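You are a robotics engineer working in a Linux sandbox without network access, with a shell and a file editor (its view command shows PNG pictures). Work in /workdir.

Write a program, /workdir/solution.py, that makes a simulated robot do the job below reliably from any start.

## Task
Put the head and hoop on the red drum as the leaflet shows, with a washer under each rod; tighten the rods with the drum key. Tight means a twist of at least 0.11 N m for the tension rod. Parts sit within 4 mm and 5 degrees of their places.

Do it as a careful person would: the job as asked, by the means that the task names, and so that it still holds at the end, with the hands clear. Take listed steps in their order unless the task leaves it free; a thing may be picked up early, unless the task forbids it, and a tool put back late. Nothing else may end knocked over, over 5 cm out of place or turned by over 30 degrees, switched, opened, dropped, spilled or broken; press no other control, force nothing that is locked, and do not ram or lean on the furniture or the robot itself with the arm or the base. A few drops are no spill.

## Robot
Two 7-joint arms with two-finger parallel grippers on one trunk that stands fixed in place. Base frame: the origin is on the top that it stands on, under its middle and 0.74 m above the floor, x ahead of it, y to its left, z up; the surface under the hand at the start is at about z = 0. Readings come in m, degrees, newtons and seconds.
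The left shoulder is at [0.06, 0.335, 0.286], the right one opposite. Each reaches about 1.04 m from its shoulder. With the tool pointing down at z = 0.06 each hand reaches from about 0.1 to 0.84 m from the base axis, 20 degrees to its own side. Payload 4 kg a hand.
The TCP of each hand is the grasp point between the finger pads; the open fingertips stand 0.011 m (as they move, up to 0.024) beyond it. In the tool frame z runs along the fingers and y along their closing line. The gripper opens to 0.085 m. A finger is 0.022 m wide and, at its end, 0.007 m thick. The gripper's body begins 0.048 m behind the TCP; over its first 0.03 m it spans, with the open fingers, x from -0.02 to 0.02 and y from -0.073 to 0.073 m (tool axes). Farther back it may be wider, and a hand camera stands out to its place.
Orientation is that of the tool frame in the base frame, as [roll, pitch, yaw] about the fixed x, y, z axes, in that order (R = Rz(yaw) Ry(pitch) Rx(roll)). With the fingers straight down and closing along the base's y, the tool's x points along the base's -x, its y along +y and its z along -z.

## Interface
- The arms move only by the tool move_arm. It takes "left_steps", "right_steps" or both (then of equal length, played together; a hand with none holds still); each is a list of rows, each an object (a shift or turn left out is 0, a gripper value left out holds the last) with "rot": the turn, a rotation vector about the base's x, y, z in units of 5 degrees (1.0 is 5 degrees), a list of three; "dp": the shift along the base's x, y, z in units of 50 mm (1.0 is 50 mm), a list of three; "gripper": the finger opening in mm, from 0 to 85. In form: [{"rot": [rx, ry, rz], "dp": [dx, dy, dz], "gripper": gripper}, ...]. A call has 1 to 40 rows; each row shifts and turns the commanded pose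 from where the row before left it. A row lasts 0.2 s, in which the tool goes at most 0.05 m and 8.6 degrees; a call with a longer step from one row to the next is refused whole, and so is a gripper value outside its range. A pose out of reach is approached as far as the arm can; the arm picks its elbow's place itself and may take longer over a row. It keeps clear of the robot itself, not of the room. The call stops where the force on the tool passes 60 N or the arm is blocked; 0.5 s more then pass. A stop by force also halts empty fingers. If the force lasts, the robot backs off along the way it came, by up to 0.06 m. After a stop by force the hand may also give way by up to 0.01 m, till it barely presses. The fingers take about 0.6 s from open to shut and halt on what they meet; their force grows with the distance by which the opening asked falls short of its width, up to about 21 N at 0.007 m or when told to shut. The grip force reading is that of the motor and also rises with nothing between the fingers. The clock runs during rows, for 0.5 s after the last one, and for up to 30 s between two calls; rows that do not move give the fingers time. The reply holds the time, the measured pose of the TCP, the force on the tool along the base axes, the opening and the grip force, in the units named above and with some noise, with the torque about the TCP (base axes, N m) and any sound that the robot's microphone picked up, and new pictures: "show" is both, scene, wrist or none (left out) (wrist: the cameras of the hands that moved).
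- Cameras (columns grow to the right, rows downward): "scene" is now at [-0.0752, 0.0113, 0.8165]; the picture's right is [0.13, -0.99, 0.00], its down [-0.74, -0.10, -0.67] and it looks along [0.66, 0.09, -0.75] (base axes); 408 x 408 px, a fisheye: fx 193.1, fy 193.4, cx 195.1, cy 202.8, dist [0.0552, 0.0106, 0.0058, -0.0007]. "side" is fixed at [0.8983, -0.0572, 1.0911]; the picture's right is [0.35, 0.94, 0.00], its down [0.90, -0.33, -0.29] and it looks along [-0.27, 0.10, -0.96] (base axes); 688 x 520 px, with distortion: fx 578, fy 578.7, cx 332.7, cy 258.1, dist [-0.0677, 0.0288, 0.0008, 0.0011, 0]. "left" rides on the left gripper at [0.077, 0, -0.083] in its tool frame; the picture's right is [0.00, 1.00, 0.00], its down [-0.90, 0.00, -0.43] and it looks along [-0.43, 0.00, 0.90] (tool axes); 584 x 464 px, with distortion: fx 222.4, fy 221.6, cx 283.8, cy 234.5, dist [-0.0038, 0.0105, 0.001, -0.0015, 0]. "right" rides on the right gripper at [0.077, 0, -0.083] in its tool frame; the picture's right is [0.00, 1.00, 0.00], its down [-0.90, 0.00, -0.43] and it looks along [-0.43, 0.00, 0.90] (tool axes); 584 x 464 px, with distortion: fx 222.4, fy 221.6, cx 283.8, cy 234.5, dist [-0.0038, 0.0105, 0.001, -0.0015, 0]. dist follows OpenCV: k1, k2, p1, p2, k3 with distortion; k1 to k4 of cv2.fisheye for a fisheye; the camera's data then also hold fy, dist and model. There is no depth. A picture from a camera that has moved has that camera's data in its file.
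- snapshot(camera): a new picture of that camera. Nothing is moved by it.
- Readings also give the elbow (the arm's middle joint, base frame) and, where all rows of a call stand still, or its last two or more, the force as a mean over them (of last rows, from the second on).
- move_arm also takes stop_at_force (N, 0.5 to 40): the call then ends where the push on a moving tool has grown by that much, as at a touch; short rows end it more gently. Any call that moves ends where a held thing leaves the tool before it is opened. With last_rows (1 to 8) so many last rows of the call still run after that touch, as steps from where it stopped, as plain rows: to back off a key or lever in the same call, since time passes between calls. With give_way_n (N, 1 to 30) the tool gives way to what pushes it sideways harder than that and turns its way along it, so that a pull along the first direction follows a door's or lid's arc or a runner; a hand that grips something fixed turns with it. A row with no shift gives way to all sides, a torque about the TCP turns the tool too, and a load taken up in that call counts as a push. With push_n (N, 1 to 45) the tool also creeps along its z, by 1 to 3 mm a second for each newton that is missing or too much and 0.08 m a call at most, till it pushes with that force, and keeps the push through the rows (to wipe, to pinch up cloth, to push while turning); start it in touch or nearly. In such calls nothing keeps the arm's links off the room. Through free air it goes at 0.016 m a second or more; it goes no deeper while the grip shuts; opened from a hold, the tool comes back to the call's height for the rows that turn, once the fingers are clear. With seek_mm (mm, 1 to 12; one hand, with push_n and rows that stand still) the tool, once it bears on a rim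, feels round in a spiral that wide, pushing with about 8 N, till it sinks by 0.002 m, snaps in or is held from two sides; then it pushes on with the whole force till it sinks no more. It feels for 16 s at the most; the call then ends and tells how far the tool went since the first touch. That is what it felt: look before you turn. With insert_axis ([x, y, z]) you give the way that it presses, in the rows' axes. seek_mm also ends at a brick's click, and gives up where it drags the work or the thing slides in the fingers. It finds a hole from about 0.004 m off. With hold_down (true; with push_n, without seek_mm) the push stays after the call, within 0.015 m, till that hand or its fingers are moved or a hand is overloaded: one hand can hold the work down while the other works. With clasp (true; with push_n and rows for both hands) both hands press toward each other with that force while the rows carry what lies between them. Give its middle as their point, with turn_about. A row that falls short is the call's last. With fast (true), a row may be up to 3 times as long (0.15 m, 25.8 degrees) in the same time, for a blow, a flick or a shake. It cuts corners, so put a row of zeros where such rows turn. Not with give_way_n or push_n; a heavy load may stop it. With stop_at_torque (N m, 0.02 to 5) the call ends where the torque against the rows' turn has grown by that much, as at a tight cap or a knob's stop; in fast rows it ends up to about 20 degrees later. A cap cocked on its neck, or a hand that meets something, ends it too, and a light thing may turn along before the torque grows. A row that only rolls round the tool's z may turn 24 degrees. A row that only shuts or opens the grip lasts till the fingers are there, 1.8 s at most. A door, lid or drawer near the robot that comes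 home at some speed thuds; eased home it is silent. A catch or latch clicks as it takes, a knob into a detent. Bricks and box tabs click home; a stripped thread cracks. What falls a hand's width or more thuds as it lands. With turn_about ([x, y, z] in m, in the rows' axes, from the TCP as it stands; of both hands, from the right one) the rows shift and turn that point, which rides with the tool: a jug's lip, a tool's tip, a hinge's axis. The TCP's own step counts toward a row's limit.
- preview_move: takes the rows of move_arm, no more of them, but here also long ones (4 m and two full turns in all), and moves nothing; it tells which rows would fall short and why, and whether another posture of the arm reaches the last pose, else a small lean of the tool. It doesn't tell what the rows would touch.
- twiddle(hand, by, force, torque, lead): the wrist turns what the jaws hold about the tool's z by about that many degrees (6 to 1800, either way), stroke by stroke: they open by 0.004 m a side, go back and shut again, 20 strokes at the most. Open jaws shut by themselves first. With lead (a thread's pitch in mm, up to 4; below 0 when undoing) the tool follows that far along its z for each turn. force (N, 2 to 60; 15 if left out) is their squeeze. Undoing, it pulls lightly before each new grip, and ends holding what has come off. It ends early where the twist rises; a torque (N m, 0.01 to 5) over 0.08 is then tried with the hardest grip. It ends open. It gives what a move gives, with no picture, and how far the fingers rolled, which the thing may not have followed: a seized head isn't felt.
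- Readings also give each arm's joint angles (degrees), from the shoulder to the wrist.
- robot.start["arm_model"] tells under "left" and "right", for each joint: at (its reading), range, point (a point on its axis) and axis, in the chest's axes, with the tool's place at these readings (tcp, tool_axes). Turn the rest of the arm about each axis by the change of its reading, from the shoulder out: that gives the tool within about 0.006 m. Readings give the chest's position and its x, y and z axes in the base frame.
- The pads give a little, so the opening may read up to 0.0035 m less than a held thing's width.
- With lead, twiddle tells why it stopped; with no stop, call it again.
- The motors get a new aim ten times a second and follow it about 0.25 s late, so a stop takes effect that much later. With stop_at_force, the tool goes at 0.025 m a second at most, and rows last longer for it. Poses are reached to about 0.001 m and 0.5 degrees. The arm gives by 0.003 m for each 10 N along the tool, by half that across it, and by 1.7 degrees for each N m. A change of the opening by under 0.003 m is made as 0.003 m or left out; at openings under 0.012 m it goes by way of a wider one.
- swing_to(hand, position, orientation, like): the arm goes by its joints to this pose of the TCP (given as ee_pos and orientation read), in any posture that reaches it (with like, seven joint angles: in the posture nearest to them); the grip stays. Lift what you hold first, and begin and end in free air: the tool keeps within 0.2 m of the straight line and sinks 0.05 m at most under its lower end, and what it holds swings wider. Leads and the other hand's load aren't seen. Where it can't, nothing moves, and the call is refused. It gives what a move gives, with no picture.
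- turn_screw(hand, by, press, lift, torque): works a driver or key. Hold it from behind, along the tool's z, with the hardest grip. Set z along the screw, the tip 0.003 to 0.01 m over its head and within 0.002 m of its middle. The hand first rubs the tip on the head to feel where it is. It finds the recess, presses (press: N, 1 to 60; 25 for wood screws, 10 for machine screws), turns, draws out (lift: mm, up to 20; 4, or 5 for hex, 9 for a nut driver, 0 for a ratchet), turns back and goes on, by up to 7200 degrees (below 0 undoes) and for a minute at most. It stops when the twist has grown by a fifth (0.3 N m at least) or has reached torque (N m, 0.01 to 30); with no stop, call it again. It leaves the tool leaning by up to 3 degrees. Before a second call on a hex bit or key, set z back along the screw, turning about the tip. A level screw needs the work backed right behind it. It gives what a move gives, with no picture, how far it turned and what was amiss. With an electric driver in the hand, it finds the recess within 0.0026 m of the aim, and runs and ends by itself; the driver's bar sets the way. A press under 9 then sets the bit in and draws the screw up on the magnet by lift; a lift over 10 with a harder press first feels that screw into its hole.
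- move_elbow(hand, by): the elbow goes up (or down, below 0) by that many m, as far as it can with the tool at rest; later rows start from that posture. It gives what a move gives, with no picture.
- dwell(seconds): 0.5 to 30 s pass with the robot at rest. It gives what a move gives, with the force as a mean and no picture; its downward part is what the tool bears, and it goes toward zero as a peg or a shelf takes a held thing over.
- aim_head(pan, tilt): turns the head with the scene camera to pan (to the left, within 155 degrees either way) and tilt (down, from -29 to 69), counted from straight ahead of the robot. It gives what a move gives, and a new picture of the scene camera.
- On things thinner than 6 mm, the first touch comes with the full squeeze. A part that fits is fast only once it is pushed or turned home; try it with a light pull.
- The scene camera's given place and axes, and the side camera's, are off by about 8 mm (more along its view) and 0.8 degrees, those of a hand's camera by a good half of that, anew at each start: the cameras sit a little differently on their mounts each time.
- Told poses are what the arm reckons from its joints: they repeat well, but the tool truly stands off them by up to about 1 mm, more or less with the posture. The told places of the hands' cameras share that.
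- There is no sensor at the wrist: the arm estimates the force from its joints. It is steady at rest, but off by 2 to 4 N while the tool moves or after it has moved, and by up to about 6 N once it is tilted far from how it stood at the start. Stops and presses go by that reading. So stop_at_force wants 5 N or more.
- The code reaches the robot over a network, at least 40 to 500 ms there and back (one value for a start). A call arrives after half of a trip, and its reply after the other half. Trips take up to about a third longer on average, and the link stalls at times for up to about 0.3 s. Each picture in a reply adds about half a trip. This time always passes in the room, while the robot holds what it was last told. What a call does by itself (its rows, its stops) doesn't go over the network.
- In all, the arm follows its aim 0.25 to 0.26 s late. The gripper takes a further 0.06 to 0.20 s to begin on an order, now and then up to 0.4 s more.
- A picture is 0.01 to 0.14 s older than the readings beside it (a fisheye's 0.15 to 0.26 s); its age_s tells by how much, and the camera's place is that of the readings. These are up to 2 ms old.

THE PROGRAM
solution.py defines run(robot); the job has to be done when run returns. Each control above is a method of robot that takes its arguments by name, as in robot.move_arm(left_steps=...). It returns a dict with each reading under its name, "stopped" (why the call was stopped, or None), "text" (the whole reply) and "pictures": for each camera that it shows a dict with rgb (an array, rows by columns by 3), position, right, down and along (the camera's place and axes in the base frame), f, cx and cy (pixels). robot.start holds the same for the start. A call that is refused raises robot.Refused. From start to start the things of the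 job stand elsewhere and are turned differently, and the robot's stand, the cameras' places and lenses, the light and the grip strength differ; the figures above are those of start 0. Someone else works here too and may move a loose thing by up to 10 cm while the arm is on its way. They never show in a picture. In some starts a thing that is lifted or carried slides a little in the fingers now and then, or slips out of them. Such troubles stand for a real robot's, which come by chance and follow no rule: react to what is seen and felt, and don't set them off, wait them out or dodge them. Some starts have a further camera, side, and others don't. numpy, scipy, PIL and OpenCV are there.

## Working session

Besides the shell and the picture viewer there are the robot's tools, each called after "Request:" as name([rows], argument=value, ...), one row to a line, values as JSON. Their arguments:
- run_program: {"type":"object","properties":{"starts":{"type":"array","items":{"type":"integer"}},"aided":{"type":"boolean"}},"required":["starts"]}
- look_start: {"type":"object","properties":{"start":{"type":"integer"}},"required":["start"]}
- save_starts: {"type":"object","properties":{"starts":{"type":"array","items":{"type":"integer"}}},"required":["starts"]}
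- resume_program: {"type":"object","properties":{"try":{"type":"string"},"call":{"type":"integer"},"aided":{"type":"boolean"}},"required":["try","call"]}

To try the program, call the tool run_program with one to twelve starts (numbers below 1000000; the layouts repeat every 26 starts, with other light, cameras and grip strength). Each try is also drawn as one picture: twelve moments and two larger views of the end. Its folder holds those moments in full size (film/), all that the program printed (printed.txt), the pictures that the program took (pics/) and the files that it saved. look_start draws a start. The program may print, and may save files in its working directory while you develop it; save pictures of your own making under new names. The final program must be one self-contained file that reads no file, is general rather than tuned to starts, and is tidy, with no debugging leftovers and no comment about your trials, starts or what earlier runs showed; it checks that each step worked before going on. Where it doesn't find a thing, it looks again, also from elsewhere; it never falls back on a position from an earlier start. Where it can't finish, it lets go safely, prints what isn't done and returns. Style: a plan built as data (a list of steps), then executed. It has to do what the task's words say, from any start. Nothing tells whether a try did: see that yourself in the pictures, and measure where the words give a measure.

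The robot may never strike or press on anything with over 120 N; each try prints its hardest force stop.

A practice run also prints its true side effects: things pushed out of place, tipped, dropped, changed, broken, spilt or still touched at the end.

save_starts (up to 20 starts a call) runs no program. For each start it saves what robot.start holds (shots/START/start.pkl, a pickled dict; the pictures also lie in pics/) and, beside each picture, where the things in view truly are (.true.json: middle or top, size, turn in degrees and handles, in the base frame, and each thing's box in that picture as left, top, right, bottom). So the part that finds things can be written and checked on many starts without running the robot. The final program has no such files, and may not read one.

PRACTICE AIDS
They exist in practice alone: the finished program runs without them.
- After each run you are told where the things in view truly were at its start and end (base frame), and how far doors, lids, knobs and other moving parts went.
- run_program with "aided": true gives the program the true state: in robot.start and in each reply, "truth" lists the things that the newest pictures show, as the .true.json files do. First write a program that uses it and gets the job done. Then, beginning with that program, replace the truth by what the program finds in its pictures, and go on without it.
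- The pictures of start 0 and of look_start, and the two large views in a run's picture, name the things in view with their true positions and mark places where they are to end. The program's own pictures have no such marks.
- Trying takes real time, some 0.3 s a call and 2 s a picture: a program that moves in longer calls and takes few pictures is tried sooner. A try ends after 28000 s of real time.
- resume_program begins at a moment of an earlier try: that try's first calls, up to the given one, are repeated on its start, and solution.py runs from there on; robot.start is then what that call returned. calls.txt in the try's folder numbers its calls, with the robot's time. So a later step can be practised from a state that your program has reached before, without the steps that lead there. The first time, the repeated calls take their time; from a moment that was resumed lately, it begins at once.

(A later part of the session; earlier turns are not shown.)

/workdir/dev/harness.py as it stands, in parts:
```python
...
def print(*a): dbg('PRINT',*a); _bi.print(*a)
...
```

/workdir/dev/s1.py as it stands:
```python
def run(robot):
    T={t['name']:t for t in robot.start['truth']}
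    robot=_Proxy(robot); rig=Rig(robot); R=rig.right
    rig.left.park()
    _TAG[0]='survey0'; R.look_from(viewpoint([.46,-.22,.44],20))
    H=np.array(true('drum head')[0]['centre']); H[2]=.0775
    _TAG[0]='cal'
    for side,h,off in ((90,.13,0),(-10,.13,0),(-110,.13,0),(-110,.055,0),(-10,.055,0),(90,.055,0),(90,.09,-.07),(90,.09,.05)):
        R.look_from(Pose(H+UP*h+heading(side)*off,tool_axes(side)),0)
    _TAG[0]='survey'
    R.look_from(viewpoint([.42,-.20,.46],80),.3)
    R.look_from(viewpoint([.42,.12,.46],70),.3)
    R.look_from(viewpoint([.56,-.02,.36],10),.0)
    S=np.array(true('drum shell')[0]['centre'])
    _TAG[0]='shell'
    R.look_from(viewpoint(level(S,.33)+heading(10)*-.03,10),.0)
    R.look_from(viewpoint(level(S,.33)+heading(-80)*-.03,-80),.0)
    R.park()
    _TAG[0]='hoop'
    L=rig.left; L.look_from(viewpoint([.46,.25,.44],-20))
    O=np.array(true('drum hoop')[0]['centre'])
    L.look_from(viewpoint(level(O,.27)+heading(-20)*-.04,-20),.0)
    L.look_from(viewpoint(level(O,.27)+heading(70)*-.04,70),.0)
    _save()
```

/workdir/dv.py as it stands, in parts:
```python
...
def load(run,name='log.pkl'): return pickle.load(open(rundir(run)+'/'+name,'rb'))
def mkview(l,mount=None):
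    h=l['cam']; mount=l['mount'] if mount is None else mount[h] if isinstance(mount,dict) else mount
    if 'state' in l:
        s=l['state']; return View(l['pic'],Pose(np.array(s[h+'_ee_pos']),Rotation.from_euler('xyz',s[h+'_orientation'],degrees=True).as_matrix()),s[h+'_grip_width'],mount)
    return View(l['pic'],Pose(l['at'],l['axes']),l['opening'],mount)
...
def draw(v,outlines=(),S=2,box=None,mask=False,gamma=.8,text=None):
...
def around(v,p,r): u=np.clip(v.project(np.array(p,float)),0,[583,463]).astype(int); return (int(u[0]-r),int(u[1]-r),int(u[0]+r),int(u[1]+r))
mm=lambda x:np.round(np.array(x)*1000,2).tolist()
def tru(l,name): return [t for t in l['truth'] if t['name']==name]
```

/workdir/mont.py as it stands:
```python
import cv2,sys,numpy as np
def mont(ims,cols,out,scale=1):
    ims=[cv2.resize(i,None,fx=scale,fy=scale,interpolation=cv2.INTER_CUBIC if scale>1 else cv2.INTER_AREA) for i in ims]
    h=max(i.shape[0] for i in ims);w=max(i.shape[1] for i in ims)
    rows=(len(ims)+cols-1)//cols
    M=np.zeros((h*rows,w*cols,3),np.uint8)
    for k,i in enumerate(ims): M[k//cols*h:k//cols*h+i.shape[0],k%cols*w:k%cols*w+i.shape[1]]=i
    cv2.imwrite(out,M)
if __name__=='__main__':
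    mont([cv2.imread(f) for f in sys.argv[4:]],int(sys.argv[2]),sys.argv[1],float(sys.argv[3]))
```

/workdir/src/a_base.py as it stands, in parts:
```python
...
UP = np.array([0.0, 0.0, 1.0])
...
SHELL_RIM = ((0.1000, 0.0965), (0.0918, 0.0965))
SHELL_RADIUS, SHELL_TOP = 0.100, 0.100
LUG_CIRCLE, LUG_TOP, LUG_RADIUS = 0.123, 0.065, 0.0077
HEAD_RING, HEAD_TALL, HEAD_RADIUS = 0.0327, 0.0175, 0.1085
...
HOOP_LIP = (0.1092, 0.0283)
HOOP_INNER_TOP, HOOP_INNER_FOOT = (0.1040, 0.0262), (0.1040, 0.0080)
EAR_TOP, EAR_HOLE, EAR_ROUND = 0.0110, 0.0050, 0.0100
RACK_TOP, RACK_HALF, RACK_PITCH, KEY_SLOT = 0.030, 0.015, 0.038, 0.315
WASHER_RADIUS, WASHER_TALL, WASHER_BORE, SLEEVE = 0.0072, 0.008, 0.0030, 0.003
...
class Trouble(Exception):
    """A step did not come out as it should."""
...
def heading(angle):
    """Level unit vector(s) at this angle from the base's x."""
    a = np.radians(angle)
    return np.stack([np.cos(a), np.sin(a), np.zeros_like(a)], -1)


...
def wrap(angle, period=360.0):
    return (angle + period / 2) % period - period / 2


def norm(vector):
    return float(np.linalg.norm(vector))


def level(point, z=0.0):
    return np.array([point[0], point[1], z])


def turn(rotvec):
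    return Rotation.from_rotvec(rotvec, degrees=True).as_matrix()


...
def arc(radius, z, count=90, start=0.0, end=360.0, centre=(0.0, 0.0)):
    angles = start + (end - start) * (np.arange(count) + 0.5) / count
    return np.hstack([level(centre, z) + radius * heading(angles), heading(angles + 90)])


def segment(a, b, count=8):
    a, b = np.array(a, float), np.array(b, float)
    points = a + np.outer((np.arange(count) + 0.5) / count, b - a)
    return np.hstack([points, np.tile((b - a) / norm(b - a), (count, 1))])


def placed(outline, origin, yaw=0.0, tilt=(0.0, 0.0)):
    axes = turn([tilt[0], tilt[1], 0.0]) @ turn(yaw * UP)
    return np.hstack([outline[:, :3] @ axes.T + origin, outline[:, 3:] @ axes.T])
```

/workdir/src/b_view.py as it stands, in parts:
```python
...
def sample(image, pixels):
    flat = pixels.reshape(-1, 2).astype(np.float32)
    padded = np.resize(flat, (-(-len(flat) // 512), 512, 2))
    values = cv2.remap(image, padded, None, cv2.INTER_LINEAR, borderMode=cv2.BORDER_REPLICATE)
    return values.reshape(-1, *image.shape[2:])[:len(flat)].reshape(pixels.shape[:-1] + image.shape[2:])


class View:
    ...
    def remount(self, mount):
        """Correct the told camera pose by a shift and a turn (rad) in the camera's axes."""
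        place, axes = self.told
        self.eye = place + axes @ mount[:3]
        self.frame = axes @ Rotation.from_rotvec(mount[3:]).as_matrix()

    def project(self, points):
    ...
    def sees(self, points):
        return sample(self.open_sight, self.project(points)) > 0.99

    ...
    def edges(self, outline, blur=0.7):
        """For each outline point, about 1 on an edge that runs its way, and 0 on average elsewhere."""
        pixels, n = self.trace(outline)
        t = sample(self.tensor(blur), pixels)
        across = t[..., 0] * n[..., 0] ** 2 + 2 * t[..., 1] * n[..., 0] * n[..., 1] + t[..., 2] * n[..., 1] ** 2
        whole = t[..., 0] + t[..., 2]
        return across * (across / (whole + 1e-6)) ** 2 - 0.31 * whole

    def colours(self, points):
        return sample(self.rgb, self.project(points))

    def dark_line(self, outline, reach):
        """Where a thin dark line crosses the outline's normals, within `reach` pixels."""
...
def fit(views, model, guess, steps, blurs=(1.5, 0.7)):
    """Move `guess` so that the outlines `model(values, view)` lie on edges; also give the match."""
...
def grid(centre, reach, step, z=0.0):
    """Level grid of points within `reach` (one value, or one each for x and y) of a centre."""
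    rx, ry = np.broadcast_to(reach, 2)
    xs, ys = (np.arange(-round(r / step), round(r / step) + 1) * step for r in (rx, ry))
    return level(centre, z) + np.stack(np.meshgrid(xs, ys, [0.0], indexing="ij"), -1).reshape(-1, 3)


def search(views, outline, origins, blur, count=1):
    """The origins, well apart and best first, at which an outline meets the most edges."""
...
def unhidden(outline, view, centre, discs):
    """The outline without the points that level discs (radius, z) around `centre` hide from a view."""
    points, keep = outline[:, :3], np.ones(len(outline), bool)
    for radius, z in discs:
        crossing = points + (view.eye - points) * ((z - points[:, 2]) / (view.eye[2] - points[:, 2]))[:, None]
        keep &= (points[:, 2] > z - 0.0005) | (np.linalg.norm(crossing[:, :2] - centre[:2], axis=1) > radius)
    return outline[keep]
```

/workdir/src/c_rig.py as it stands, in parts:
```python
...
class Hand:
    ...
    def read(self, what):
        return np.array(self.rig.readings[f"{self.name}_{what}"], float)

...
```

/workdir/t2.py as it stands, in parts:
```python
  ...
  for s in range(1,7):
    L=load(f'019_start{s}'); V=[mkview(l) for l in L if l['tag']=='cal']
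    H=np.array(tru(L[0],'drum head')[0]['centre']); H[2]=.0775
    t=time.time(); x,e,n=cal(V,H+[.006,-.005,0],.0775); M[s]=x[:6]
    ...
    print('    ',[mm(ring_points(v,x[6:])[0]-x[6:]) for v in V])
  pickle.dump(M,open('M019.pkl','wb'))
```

View /workdir/v/a.png

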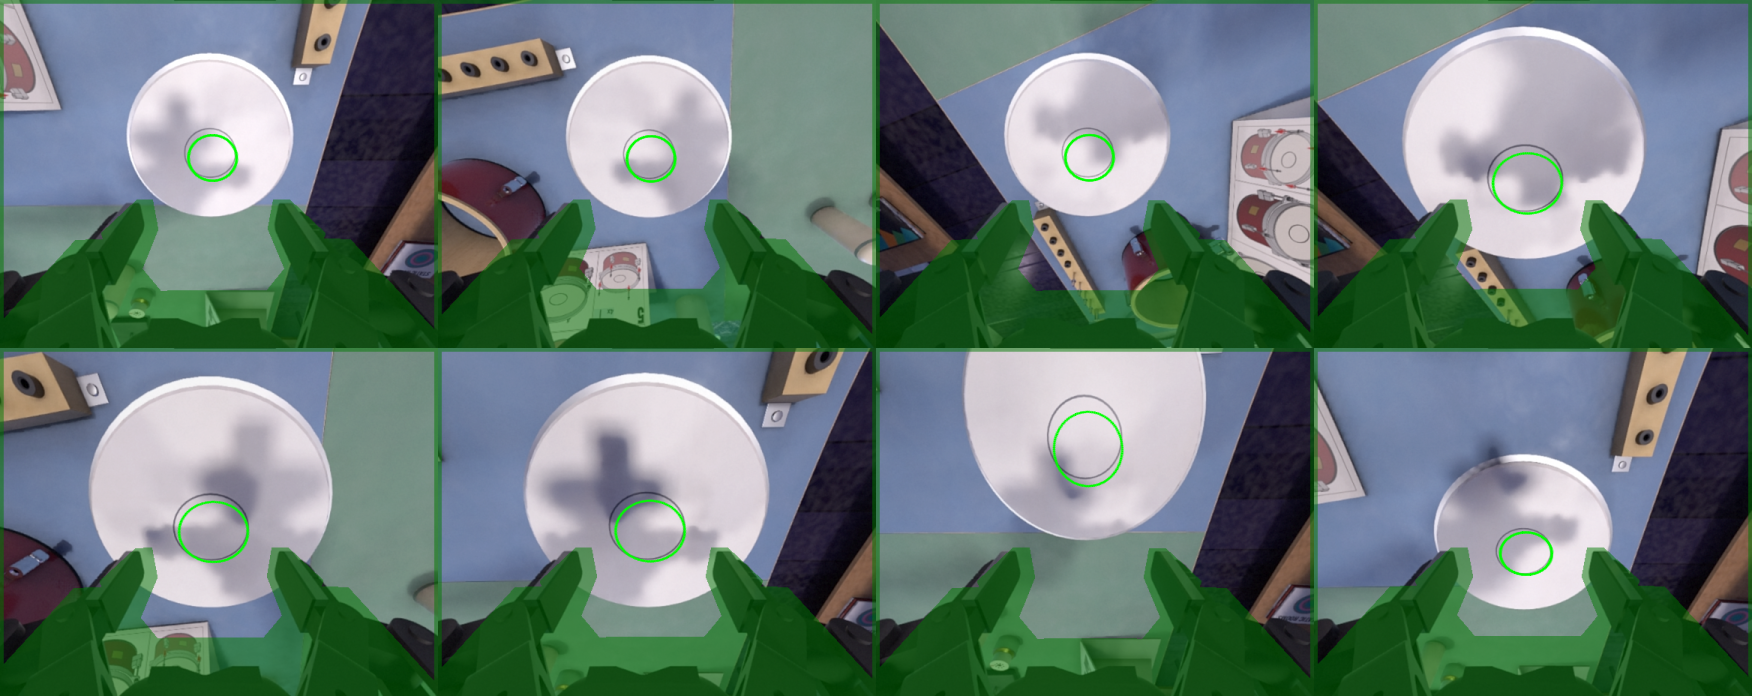

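```bash
cd /workdir; cat > src/d_find.py <<'E'


# ---------------------------------------------------------------- finding the large things

RING = arc(HEAD_RING, 0.0, 120)
HEAD = np.vstack([arc(HEAD_RADIUS, 0.0, 40), arc(HEAD_RADIUS, 0.008, 40)])
SHELL = np.vstack([arc(*edge, 72) for edge in SHELL_RIM])
HOOP = np.vstack([arc(*edge) for edge in (HOOP_LIP, HOOP_INNER_TOP, HOOP_INNER_FOOT)])
LUG = np.vstack([arc(radius, LUG_TOP, count, centre=(LUG_CIRCLE, 0.0)) for radius, count in ((LUG_RADIUS, 24), (LUG_MOUTH, 16))])
EAR = np.vstack([arc(EAR_HOLE, EAR_TOP, 20, centre=(LUG_CIRCLE, 0.0)),
                 arc(EAR_ROUND, EAR_TOP, 14, -60, 60, (LUG_CIRCLE, 0.0)),
                 *(segment((0.1280, 0.0087 * s, EAR_TOP), (0.1130, 0.0180 * s, EAR_TOP), 10) for s in (1, -1))])
LEAFLET = np.vstack([segment(a, b, 24) for a, b in zip(LEAFLET_FACE, np.roll(LEAFLET_FACE, 1, 0))])
RACK = np.vstack([*(segment((x, -0.015, RACK_TOP), (x, KEY_SLOT + 0.015, RACK_TOP), 30) for x in (-RACK_HALF, RACK_HALF)),
                  *(segment((-RACK_HALF, y, RACK_TOP), (RACK_HALF, y, RACK_TOP), 8) for y in RACK_ENDS),
                  *(arc(WASHER_RADIUS, RACK_TOP + WASHER_TALL, 12, centre=(0.0, k * RACK_PITCH)) for k in range(4))])
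WORKPLACE = (0.52, 0.0), (0.26, 0.52)


@dataclass
class Spot:
    """Where a thing stands: the middle of its foot, its turn, and its tilt as a level rotation vector."""
    at: np.ndarray
    yaw: float = 0.0
    tilt: tuple = (0.0, 0.0)

    def put(self, outline):
        return placed(outline, self.at, self.yaw, self.tilt)


def ring_points(view, guess, reach):
    """The head's printed ring in one view: its middle, and the pixels found on it with their normals."""
    grey = view.log.mean(2)
    darker = np.clip(cv2.GaussianBlur(grey, (0, 0), 3.0) - cv2.GaussianBlur(grey, (0, 0), 1.0), -0.03, 0.03)
    origins = grid(guess, reach, 0.0015, guess[2])
    centre = origins[sample(darker * view.open_sight, view.project(RING[::2, :3] + origins[:, None])).sum(1).argmax()]
    for width in (6.0, 2.5):
        pixels, normals, good = view.dark_line(placed(RING, centre), width)
        if good.sum() < 50:
            return None

        def misses(middle):
            return ((view.project(RING[:, :3] + middle) - pixels) * normals).sum(1)[good]
        centre = least_squares(misses, centre, loss="cauchy", f_scale=width / 10, x_scale=1e-3).x
    seen = view.sees(placed(RING, centre)[:, :3]).sum()
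    good[good] = abs(misses(centre)) < 0.4
    if good.sum() < max(50, 0.7 * seen):
        return None
    return centre, pixels[good], normals[good], RING[good, :3]


def find_ring(view, guess, reach=0.012):
    found = ring_points(view, guess, reach)
    return None if found is None else found[0]


def solve_mount(views, ring):
    """How the camera really sits on its hand, from views of the ring; also the ring's middle."""
    seen = [(view, *found) for view in views if (found := ring_points(view, ring, 0.025))]
    if len(seen) < len(views) - 1:
        raise Trouble("the ring on the head was not seen")

    def misses(values):
        parts = [values[:3] / 0.02, values[3:6] / 0.04]
        for view, _, pixels, normals, points in seen:
            view.remount(values[:6])
            parts.append(((view.project(points + level(values[6:], ring[2])) - pixels) * normals).sum(1))
        return np.concatenate(parts)
    result = least_squares(misses, np.r_[np.zeros(6), ring[:2]], loss="soft_l1", f_scale=0.3, x_scale=1e-3)
    if np.sqrt(np.mean(result.fun ** 2)) > 0.45:
        raise Trouble("the views of the ring disagree")
    return result.x[:6], level(result.x[6:], ring[2])


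def find_round(views, outline, origins, accept, least):
    """The best place for a round outline that `accept(view, place)` agrees with."""
    found = []
    for origin in search(views, outline[::3], origins, 2.0, 6):
        shift, match = fit(views, lambda values, view: placed(outline, origin + level(values)), (0, 0), (0.002, 0.002))
        place = origin + level(shift)
        seen = max(view.sees(outline[:, :3] + place).mean() for view in views)
        if match > least and seen > 0.6 and any(accept(view, place) for view in views):
            found.append((match, place))
    return max(found, key=lambda pair: pair[0])[1] if found else None


def find_head(view, z, region=WORKPLACE):
    """The middle of the ring on a head whose foot is at about this height."""
    def has_ring(view, place):
        return find_ring(view, place + HEAD_TALL * UP) is not None
    place = find_round([view], HEAD, grid(*region, 0.004, z), has_ring, 0.1)
    return None if place is None else find_ring(view, place + HEAD_TALL * UP)


def find_shell(views, region=WORKPLACE):
    def wooden(view, place):
        rim = arc(SHELL_RADIUS - 0.004, SHELL_TOP - 0.001)[:, :3] + place
        red, _, blue = view.colours(rim[view.sees(rim)]).T
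        return len(red) > 30 and np.mean(red > 1.15 * blue) > 0.8
    return find_round(views, SHELL, grid(*region, 0.004), wooden, 0.3)


def find_turn(views, spot, outline, discs, yaws):
    """The turn, among `yaws`, at which four like outlines round a centre meet edges; also the match."""
    four = np.vstack([placed(outline, np.zeros(3), 90 * k) for k in range(4)])

    def model(values, view):
        return unhidden(placed(four, spot.at, values[0], spot.tilt), view, spot.at, discs)
    scores = [sum(view.edges(model([yaw], view), 1.0).sum() for view in views) for yaw in yaws]
    (yaw,), match = fit(views, model, [yaws[int(np.argmax(scores))]], [0.4], (0.7,))
    return yaw, match


def find_lugs(views, centre, discs=((SHELL_RADIUS, SHELL_TOP - 0.003),), yaws=np.arange(0, 90, 0.5)):
    yaw, match = find_turn(views, Spot(level(centre)), LUG, discs, yaws)
    return yaw if match > 0.2 else None


def fit_hoop(views, guess, blurs=(1.5, 0.7)):
    """A hoop's place and tilt, from near a guess; also the match."""
    values, match = fit(views, lambda values, view: placed(HOOP, values[:3], 0.0, values[3:]),
                        np.r_[guess.at, guess.tilt], (0.001, 0.001, 0.001, 0.5, 0.5), blurs)
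    return Spot(values[:3], guess.yaw, tuple(values[3:])), match


def find_ears(views, hoop, yaws=np.arange(0, 90, 0.5)):
    yaw, match = find_turn(views, hoop, EAR, [(HOOP_LIP[0], hoop.at[2] + HOOP_LIP[1])], yaws)
    return yaw if match > 0.2 else None


def find_hoop(views, away_from, region=WORKPLACE):
    """The middle of a hoop that lies on the table."""
    origins = grid(*region, 0.004)
    origins = origins[np.linalg.norm(origins[:, :2] - away_from[:2], axis=1) > 0.19]
    return find_round(views, HOOP, origins, lambda view, place: True, 0.3)


def find_straight(views, outline, region, yaws, step, least):
    """Place and turn of a thing with straight edges that stands on the table."""
    def model(values, view):
        return placed(outline, level(values), values[2])
    tries = [fit(views, model, np.r_[origin[:2], yaw], (0.002, 0.002, 0.5), (2.5, 1.0))
             for yaw in yaws for origin in search(views, placed(outline[::2], np.zeros(3), yaw), grid(*region, step), 3.0, 2)]
    values, match = max(tries, key=lambda pair: sum(view.edges(model(pair[0], view), 1.0).sum() for view in views))
    return Spot(level(values), values[2]) if match > least else None


def find_leaflet(views):
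    return find_straight(views, LEAFLET, ((0.32, 0.0), (0.16, 0.26)), np.arange(-21, 22, 3), 0.008, 0.3)


def find_rack(views):
    """The rack, by the place of its first washer."""
    return find_straight(views, RACK, ((0.62, -0.16), (0.16, 0.16)), np.arange(-8, 9, 2), 0.004, 0.3)
E
python3 - <<'E'
s=open('/workdir/src/a_base.py').read()
s=s.replace("LUG_CIRCLE, LUG_TOP, LUG_RADIUS = 0.123, 0.065, 0.0077","LUG_CIRCLE, LUG_TOP, LUG_RADIUS, LUG_MOUTH = 0.123, 0.065, 0.0077, 0.0036")
s=s.replace("RACK_TOP, RACK_HALF, RACK_PITCH, KEY_SLOT = 0.030, 0.015, 0.038, 0.315","""LEAFLET_FACE = np.array([(0.0, -0.21, 0.0), (0.0, 0.21, 0.0), (-0.135, 0.21, 0.265), (-0.135, -0.21, 0.265)])
RACK_TOP, RACK_HALF, RACK_ENDS, RACK_PITCH, KEY_SLOT = 0.030, 0.015, (-0.02, 0.335), 0.038, 0.315""")
open('/workdir/src/a_base.py','w').write(s)
E
cat > t3.py <<'E'
from dv import *
import sys
M={}; ims=[]
for s in range(1,7):
    L=load(f'019_start{s}'); T={t['name']:t for l in L for t in l['truth']}
    c=lambda n:np.array(T[n]['centre'])
    t=time.time(); H=find_head(mkview(L[0]),.06); t1=time.time()-t
    V=[mkview(l) for l in L if l['tag']=='cal']
    m,ring=solve_mount(V,level(H,.0775)); M[s]=m
    V=[mkview(l,m) for l in L if l['tag']=='survey']; t=time.time()
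    S=find_shell(V); t2=time.time()-t; t=time.time()
    F=find_leaflet(V[:2]); t3=time.time()-t; t=time.time()
    K=find_rack(V); t4=time.time()-t; t=time.time()
    O=find_hoop(V,S); t5=time.time()-t
    V2=[mkview(l,m) for l in L if l['tag']=='shell']; S2=find_shell(V2,(S,.012)); y=find_lugs(V2,S2)
    ly=T['leaflet']['yaw']-90
    print(s,'head',mm(H-level(c('drum head'),.0775)),'shell',mm(S-c('drum shell'))[:2],mm(S2-c('drum shell'))[:2],'lug',round(wrap(y-45-T['drum shell']['yaw'],90),2),'leaf',F and (mm((F.at-c('leaflet'))@turn(ly*UP))[:2],round(F.yaw-ly,1)),'rack',K and (mm(K.at)[:2],round(K.yaw,2)),'hoop',O is not None and mm(O-c('drum hoop'))[:2],np.round([t1,t2,t3,t4,t5],1))
    if s in(1,2,3):
        ims+=[draw(V[0],[F.put(LEAFLET),K.put(RACK)],1),draw(V[2],[K.put(RACK)],2,(120,20,412,252)),draw(V2[0],[placed(SHELL,S2),np.vstack([placed(LUG,S2,y+90*k) for k in range(4)])],2,(140,90,432,322))]
pickle.dump(M,open('M019.pkl','wb')); mont(ims,3,'v/a.png')
E
python3 t3.py
```

```text
1 head [-2.9, -0.49, 7.82] shell [0.12, 0.16] [0.51, 0.18] lug 0.26 leaf ([95.73, -0.86], np.float64(0.1)) rack ([692.2, -168.65], np.float64(0.34)) hoop [0.69, -0.05] [0.3 0.8 1.5 2.  0.9]
2 head [4.92, 3.68, 2.0] shell [0.47, -0.08] [0.22, -0.06] lug 0.66 leaf ([96.29, -3.26], np.float64(0.2)) rack ([694.74, -169.69], np.float64(0.85)) hoop [0.12, -0.2] [0.3 0.8 1.6 2.1 1. ]
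3 head [0.29, -3.16, -8.35] shell [0.12, -1.03] [0.06, -0.48] lug 0.44 leaf ([94.66, -2.17], np.float64(-0.3)) rack ([692.19, -169.81], np.float64(0.57)) hoop [-0.67, -2.67] [0.3 0.8 1.6 2.  0.9]Traceback (most recent call last):
  File "/workdir/t3.py", line 17, in <module>
    print(s,'head',mm(H-level(c('drum head'),.0775)),'shell',mm(S-c('drum shell'))[:2],mm(S2-c('drum shell'))[:2],'lug',round(wrap(y-45-T['drum shell']['yaw'],90),2),'leaf',F and (mm((F.at-c('leaflet'))@turn(ly*UP))[:2],round(F.yaw-ly,1)),'rack',K and (mm(K.at)[:2],round(K.yaw,2)),'hoop',O is not None and mm(O-c('drum hoop'))[:2],np.round([t1,t2,t3,t4,t5],1))
                                                                                                                                   ~^~~
TypeError: unsupported operand type(s) for -: 'NoneType' and 'int'
```

View /workdir/v/a.png

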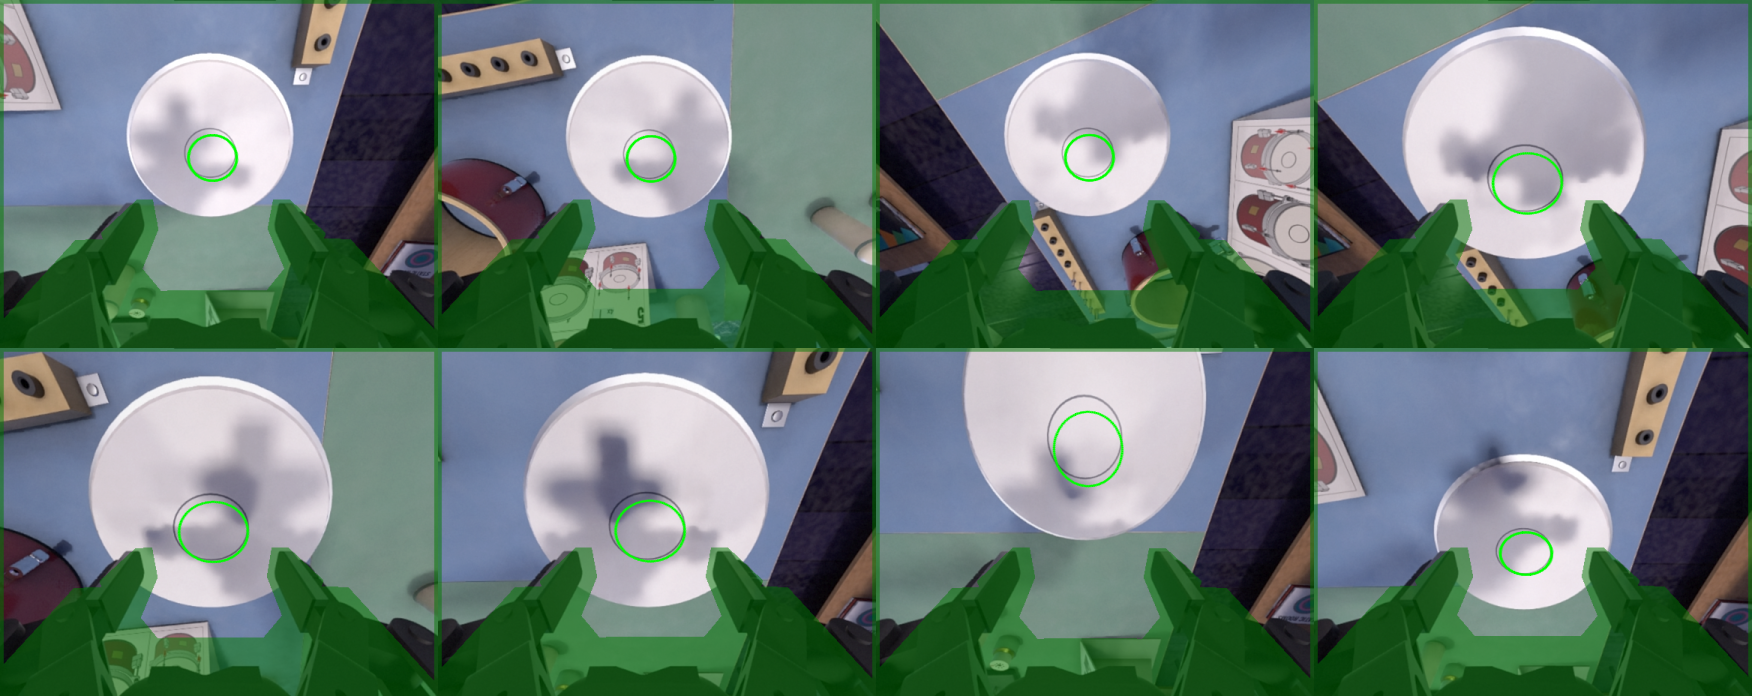

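```bash
cd /workdir; cat > t4.py <<'E'
from dv import *
M={}; ims=[]
for s in range(1,7):
    L=load(f'019_start{s}'); T={t['name']:t for l in L for t in l['truth']}
    c=lambda n:np.array(T[n]['centre'])
    V=[mkview(l) for l in L if l['tag']=='cal']
    m,ring=solve_mount(V,level(c('drum head'),.0775)); M[s]=m
    V2=[mkview(l,m) for l in L if l['tag']=='shell']; S2=find_shell(V2,(c('drum shell'),.012))
    y,match=find_turn(V2,Spot(S2),LUG,((SHELL_RADIUS, SHELL_TOP - 0.003),),np.arange(0,90,.5))
    print(s,mm(S2-c('drum shell')),wrap(y-45-T['drum shell']['yaw'],90),match)
    if s in (4,5):
        y=45+T['drum shell']['yaw']
        for v in V2:
            for k in range(4): ims.append(draw(v,[placed(LUG,S2,y+90*k)[::2]],7,around(v,S2+heading(y+90*k)*.123+UP*.065,14)))
pickle.dump(M,open('M019.pkl','wb')); a=mont(ims,8,'v/b.png')
L=load('019_start1'); v=mkview(L[12],M[1]); K=Spot(np.array([.694,-.17,0]))
cv2.imwrite('v/a.png',np.vstack([cv2.imread('v/b.png'),draw(v,[K.put(RACK)],4,(90,0,482,130))]))
E
python3 t4.py
```

```text
Traceback (most recent call last):
  File "/workdir/t4.py", line 7, in <module>
    m,ring=solve_mount(V,level(c('drum head'),.0775)); M[s]=m
           ~~~~~~~~~~~^^^^^^^^^^^^^^^^^^^^^^^^^^^^^^^
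  File "/workdir/src/d_find.py", line 61, in solve_mount
    raise Trouble("the ring on the head was not seen")
dv.Trouble: the ring on the head was not seen
```

View /workdir/v/a.png

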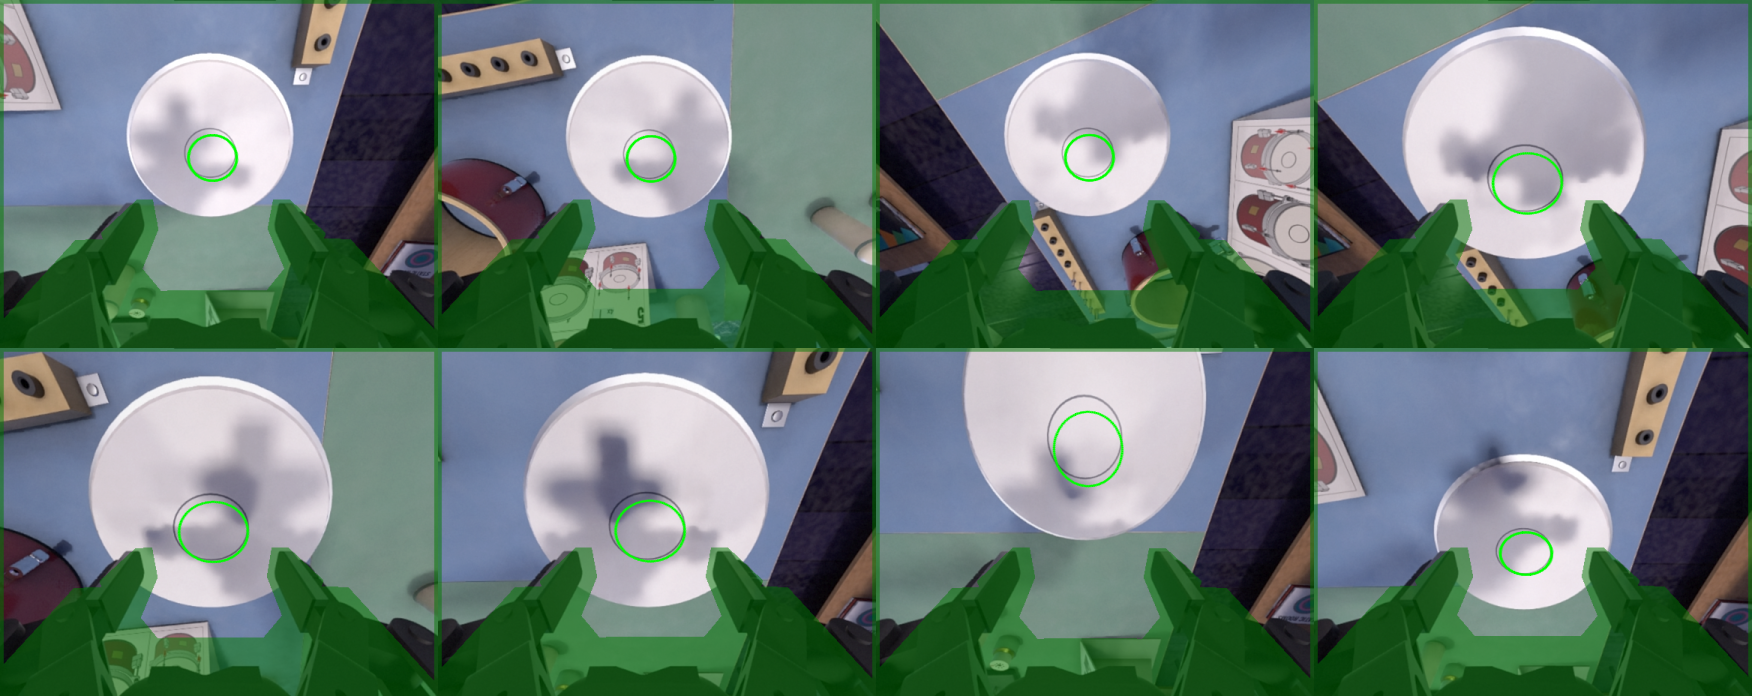

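```bash
cd /workdir; python3 - <<'E'
s=open('/workdir/src/d_find.py').read()
s=s.replace('''    origins = grid(guess, reach, 0.0015, guess[2])
    centre = origins[sample(darker * view.open_sight, view.project(RING[::2, :3] + origins[:, None])).sum(1).argmax()]''','''    origins = np.vstack([grid(guess, reach, 0.0015, guess[2] + lift) for lift in np.arange(-3, 4) * 0.004])
    centre = origins[sample(darker * view.open_sight, view.project(RING[::3, :3] + origins[:, None])).sum(1).argmax()]''')
open('/workdir/src/d_find.py','w').write(s)
E
python3 t4.py
```

```text
1 [0.45, 0.14, -50.0] 0.19249999999999545 0.27064311165173144
2 [0.19, -0.07, -50.0] 0.7100000000000009 0.26395537588271384
3 [0.04, -0.47, -50.0] 0.4157812500000091 0.21069835191355213
4 [0.21, 0.41, -50.0] 0.1684374999999818 0.18485519369477485
5 [0.0, 0.05, -50.0] -0.15749999999999886 0.2840107479174024
6 [-0.48, -0.07, -50.0] -0.13124999999999432 0.2220526362038246
```

View /workdir/v/a.png

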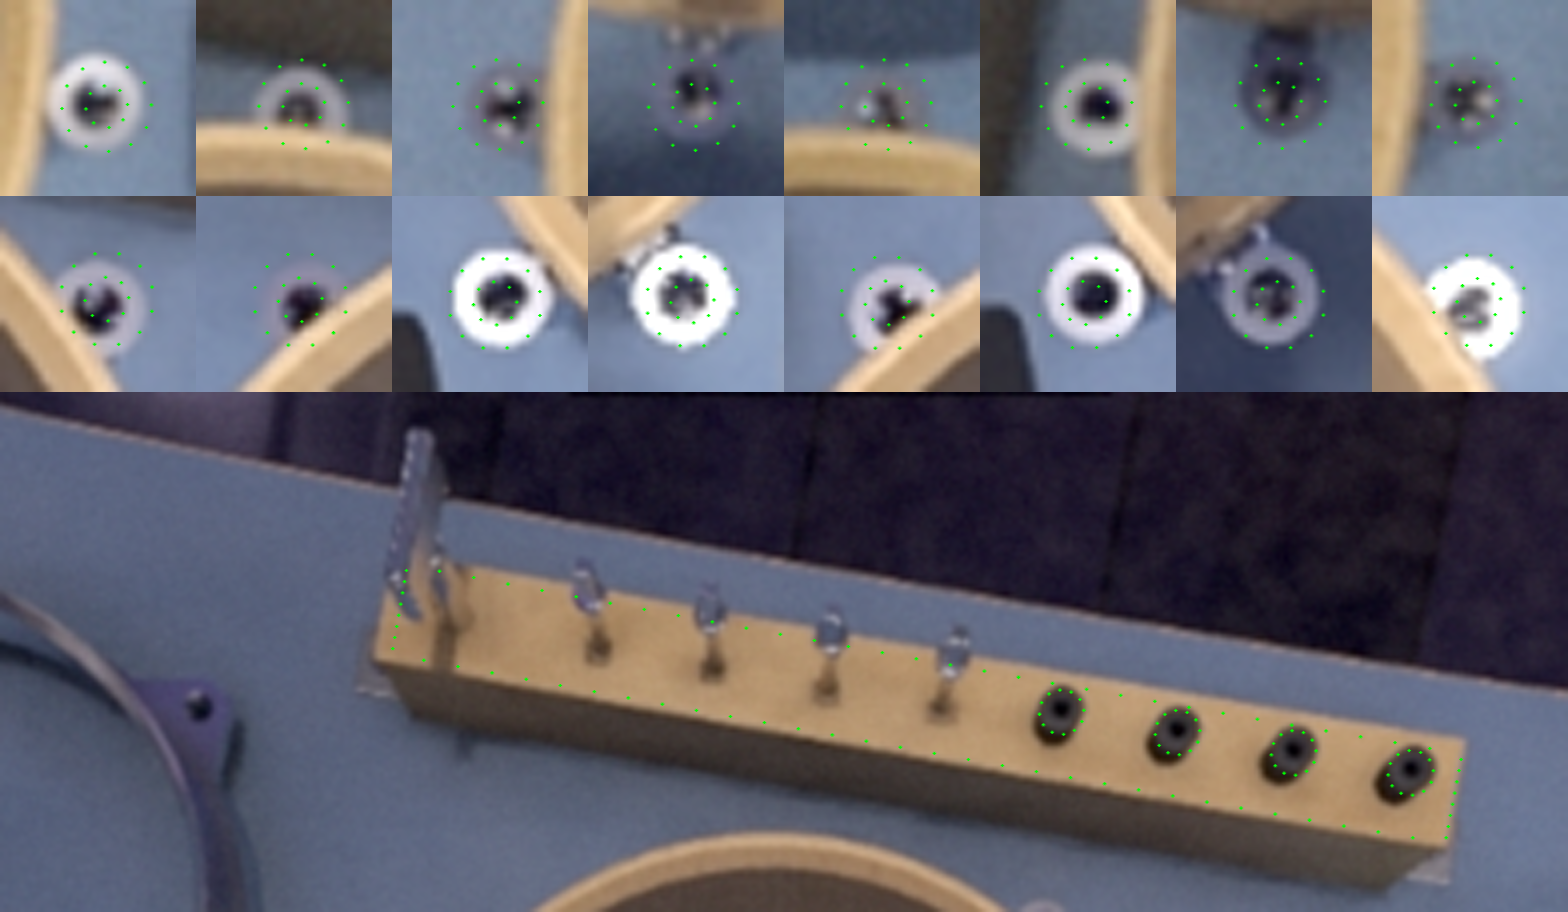

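```bash
cd /workdir; cat > t5.py <<'E'
from dv import *
M=pickle.load(open('M019.pkl','rb'))
four=lambda o,c,y:np.vstack([placed(o,c,y+90*k) for k in range(4)])
for s in range(1,7):
    L=load(f'019_start{s}'); T={t['name']:t for l in L for t in l['truth']}
    c=lambda n:np.array(T[n]['centre'])
    V=[mkview(l,M[s]) for l in L if l['tag'] in('shell','survey') or (l['tag']=='cal')]
    S=find_shell(V[-2:],(c('drum shell'),.012)); y=45+T['drum shell']['yaw']
    def mod(x,v): return unhidden(four(np.vstack([arc(x[3],x[2],24,centre=(x[1],0)),arc(x[4],x[2]-.001,16,centre=(x[1],0))]),S,x[0]),v,S,[(.1,.097)])
    x,m=fit(V[-5:],mod,[y,.122,.065,.0077,.0036],[.4,.001,.001,.0005,.0005],(1,.7,.7))
    def rk(x,v): return placed(np.vstack([*(segment((a,-.015,x[3]),(a,.33,x[3]),30) for a in(-x[4],x[4])),*(segment((-.015,b,x[3]),(.015,b,x[3]),8) for b in x[5:7]),*(arc(.0072,.038,12,centre=(0,k*.038)) for k in range(4))]),[x[0],x[1],0],x[2])
    r,m2=fit(V[-5:],rk,[.694 if s!=4 else .644,-.17,0,.03,.016,-.021,.34],[.001,.001,.1,.001,.0005,.001,.001],(1,.7,.7))
    print(s,round(x[0]-y,2),mm(x[1:]),round(m,2),'rack',mm(r[:2]),round(r[2],2),mm(r[3:]),round(m2,2))
L=load('011'); V=[mkview(l,M0) for l in L if l['tag'].startswith('ear')]; S=np.array([.5107,-.0496,0])
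x,m=fit(V,mod,[35,.122,.065,.0077,.0036],[.4,.001,.001,.0005,.0005],(1,.7,.7)); print(x[0],mm(x[1:]),m)
ims=[]
L=load('012'); v=mkview(L[5],M0); 
for v in (mkview(L[5],M0),mkview(L[6],M0)):
    c=find_ring(v,level(S,.1015)); print(c)
    H,m=fit_hoop([v],Spot(level(S,.083))); print(H,m)
    ims.append(draw(v,[placed(LUG,S,-55)[::2],placed(EAR,level(S,.083),-55)],10,around(v,S+heading(-55)*.123+UP*.085,36),gamma=.6))
for s in(2,4):
    L=load(f'019_start{s}'); v=mkview(L[10],M[s]); O=find_hoop([v],np.zeros(3)); y=find_ears([v],Spot(O)); print(O,y,tru(L[10],'drum hoop')[0]['yaw']%90+45)
mont(ims,2,'v/a.png')
E
python3 t5.py
```

```text
1 0.2 [122.21, 63.36, 8.18, 3.64] 0.51 rack [694.97, -169.81] 0.16 [30.77, 18.58, -19.8, 340.7] 0.69
2 0.58 [122.08, 63.31, 8.01, 4.09] 0.6 rack [695.06, -169.81] 0.22 [30.17, 18.15, -19.68, 341.89] 0.71
3 0.48 [122.2, 63.15, 8.32, 3.55] 0.43 rack [693.04, -169.93] 0.11 [31.61, 18.77, -19.63, 339.36] 0.68
4 0.21 [121.9, 63.61, 8.25, 3.78] 0.43 rack [643.81, -169.93] -0.14 [30.98, 18.66, -19.78, 338.17] 0.7
5 -0.13 [122.36, 62.55, 8.2, 3.76] 0.61 rack [694.78, -169.78] 0.1 [29.94, 18.31, -19.9, 339.88] 0.71
6 -0.18 [122.19, 63.02, 8.12, 3.91] 0.51 rack [693.2, -170.67] -0.15 [30.17, 18.42, -19.69, 339.58] 0.71
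34.54602542839534 [121.49, 62.48, 8.21, 4.33] 0.11798220267051532
None
Spot(at=array([ 0.51242097, -0.04863079,  0.08255195]), yaw=0.0, tilt=(np.float64(-0.37529354589207886), np.float64(0.044988936041475136))) 0.5527749244438582
None
Spot(at=array([ 0.51412754, -0.05141539,  0.0853064 ]), yaw=0.0, tilt=(np.float64(-0.4807597793609744), np.float64(1.1700215513207026))) 0.42579538177059234
[0.53891062 0.31946468 0.        ] 43.16625 133.0
[0.54097278 0.3355877  0.        ] 36.86875 127.0
```

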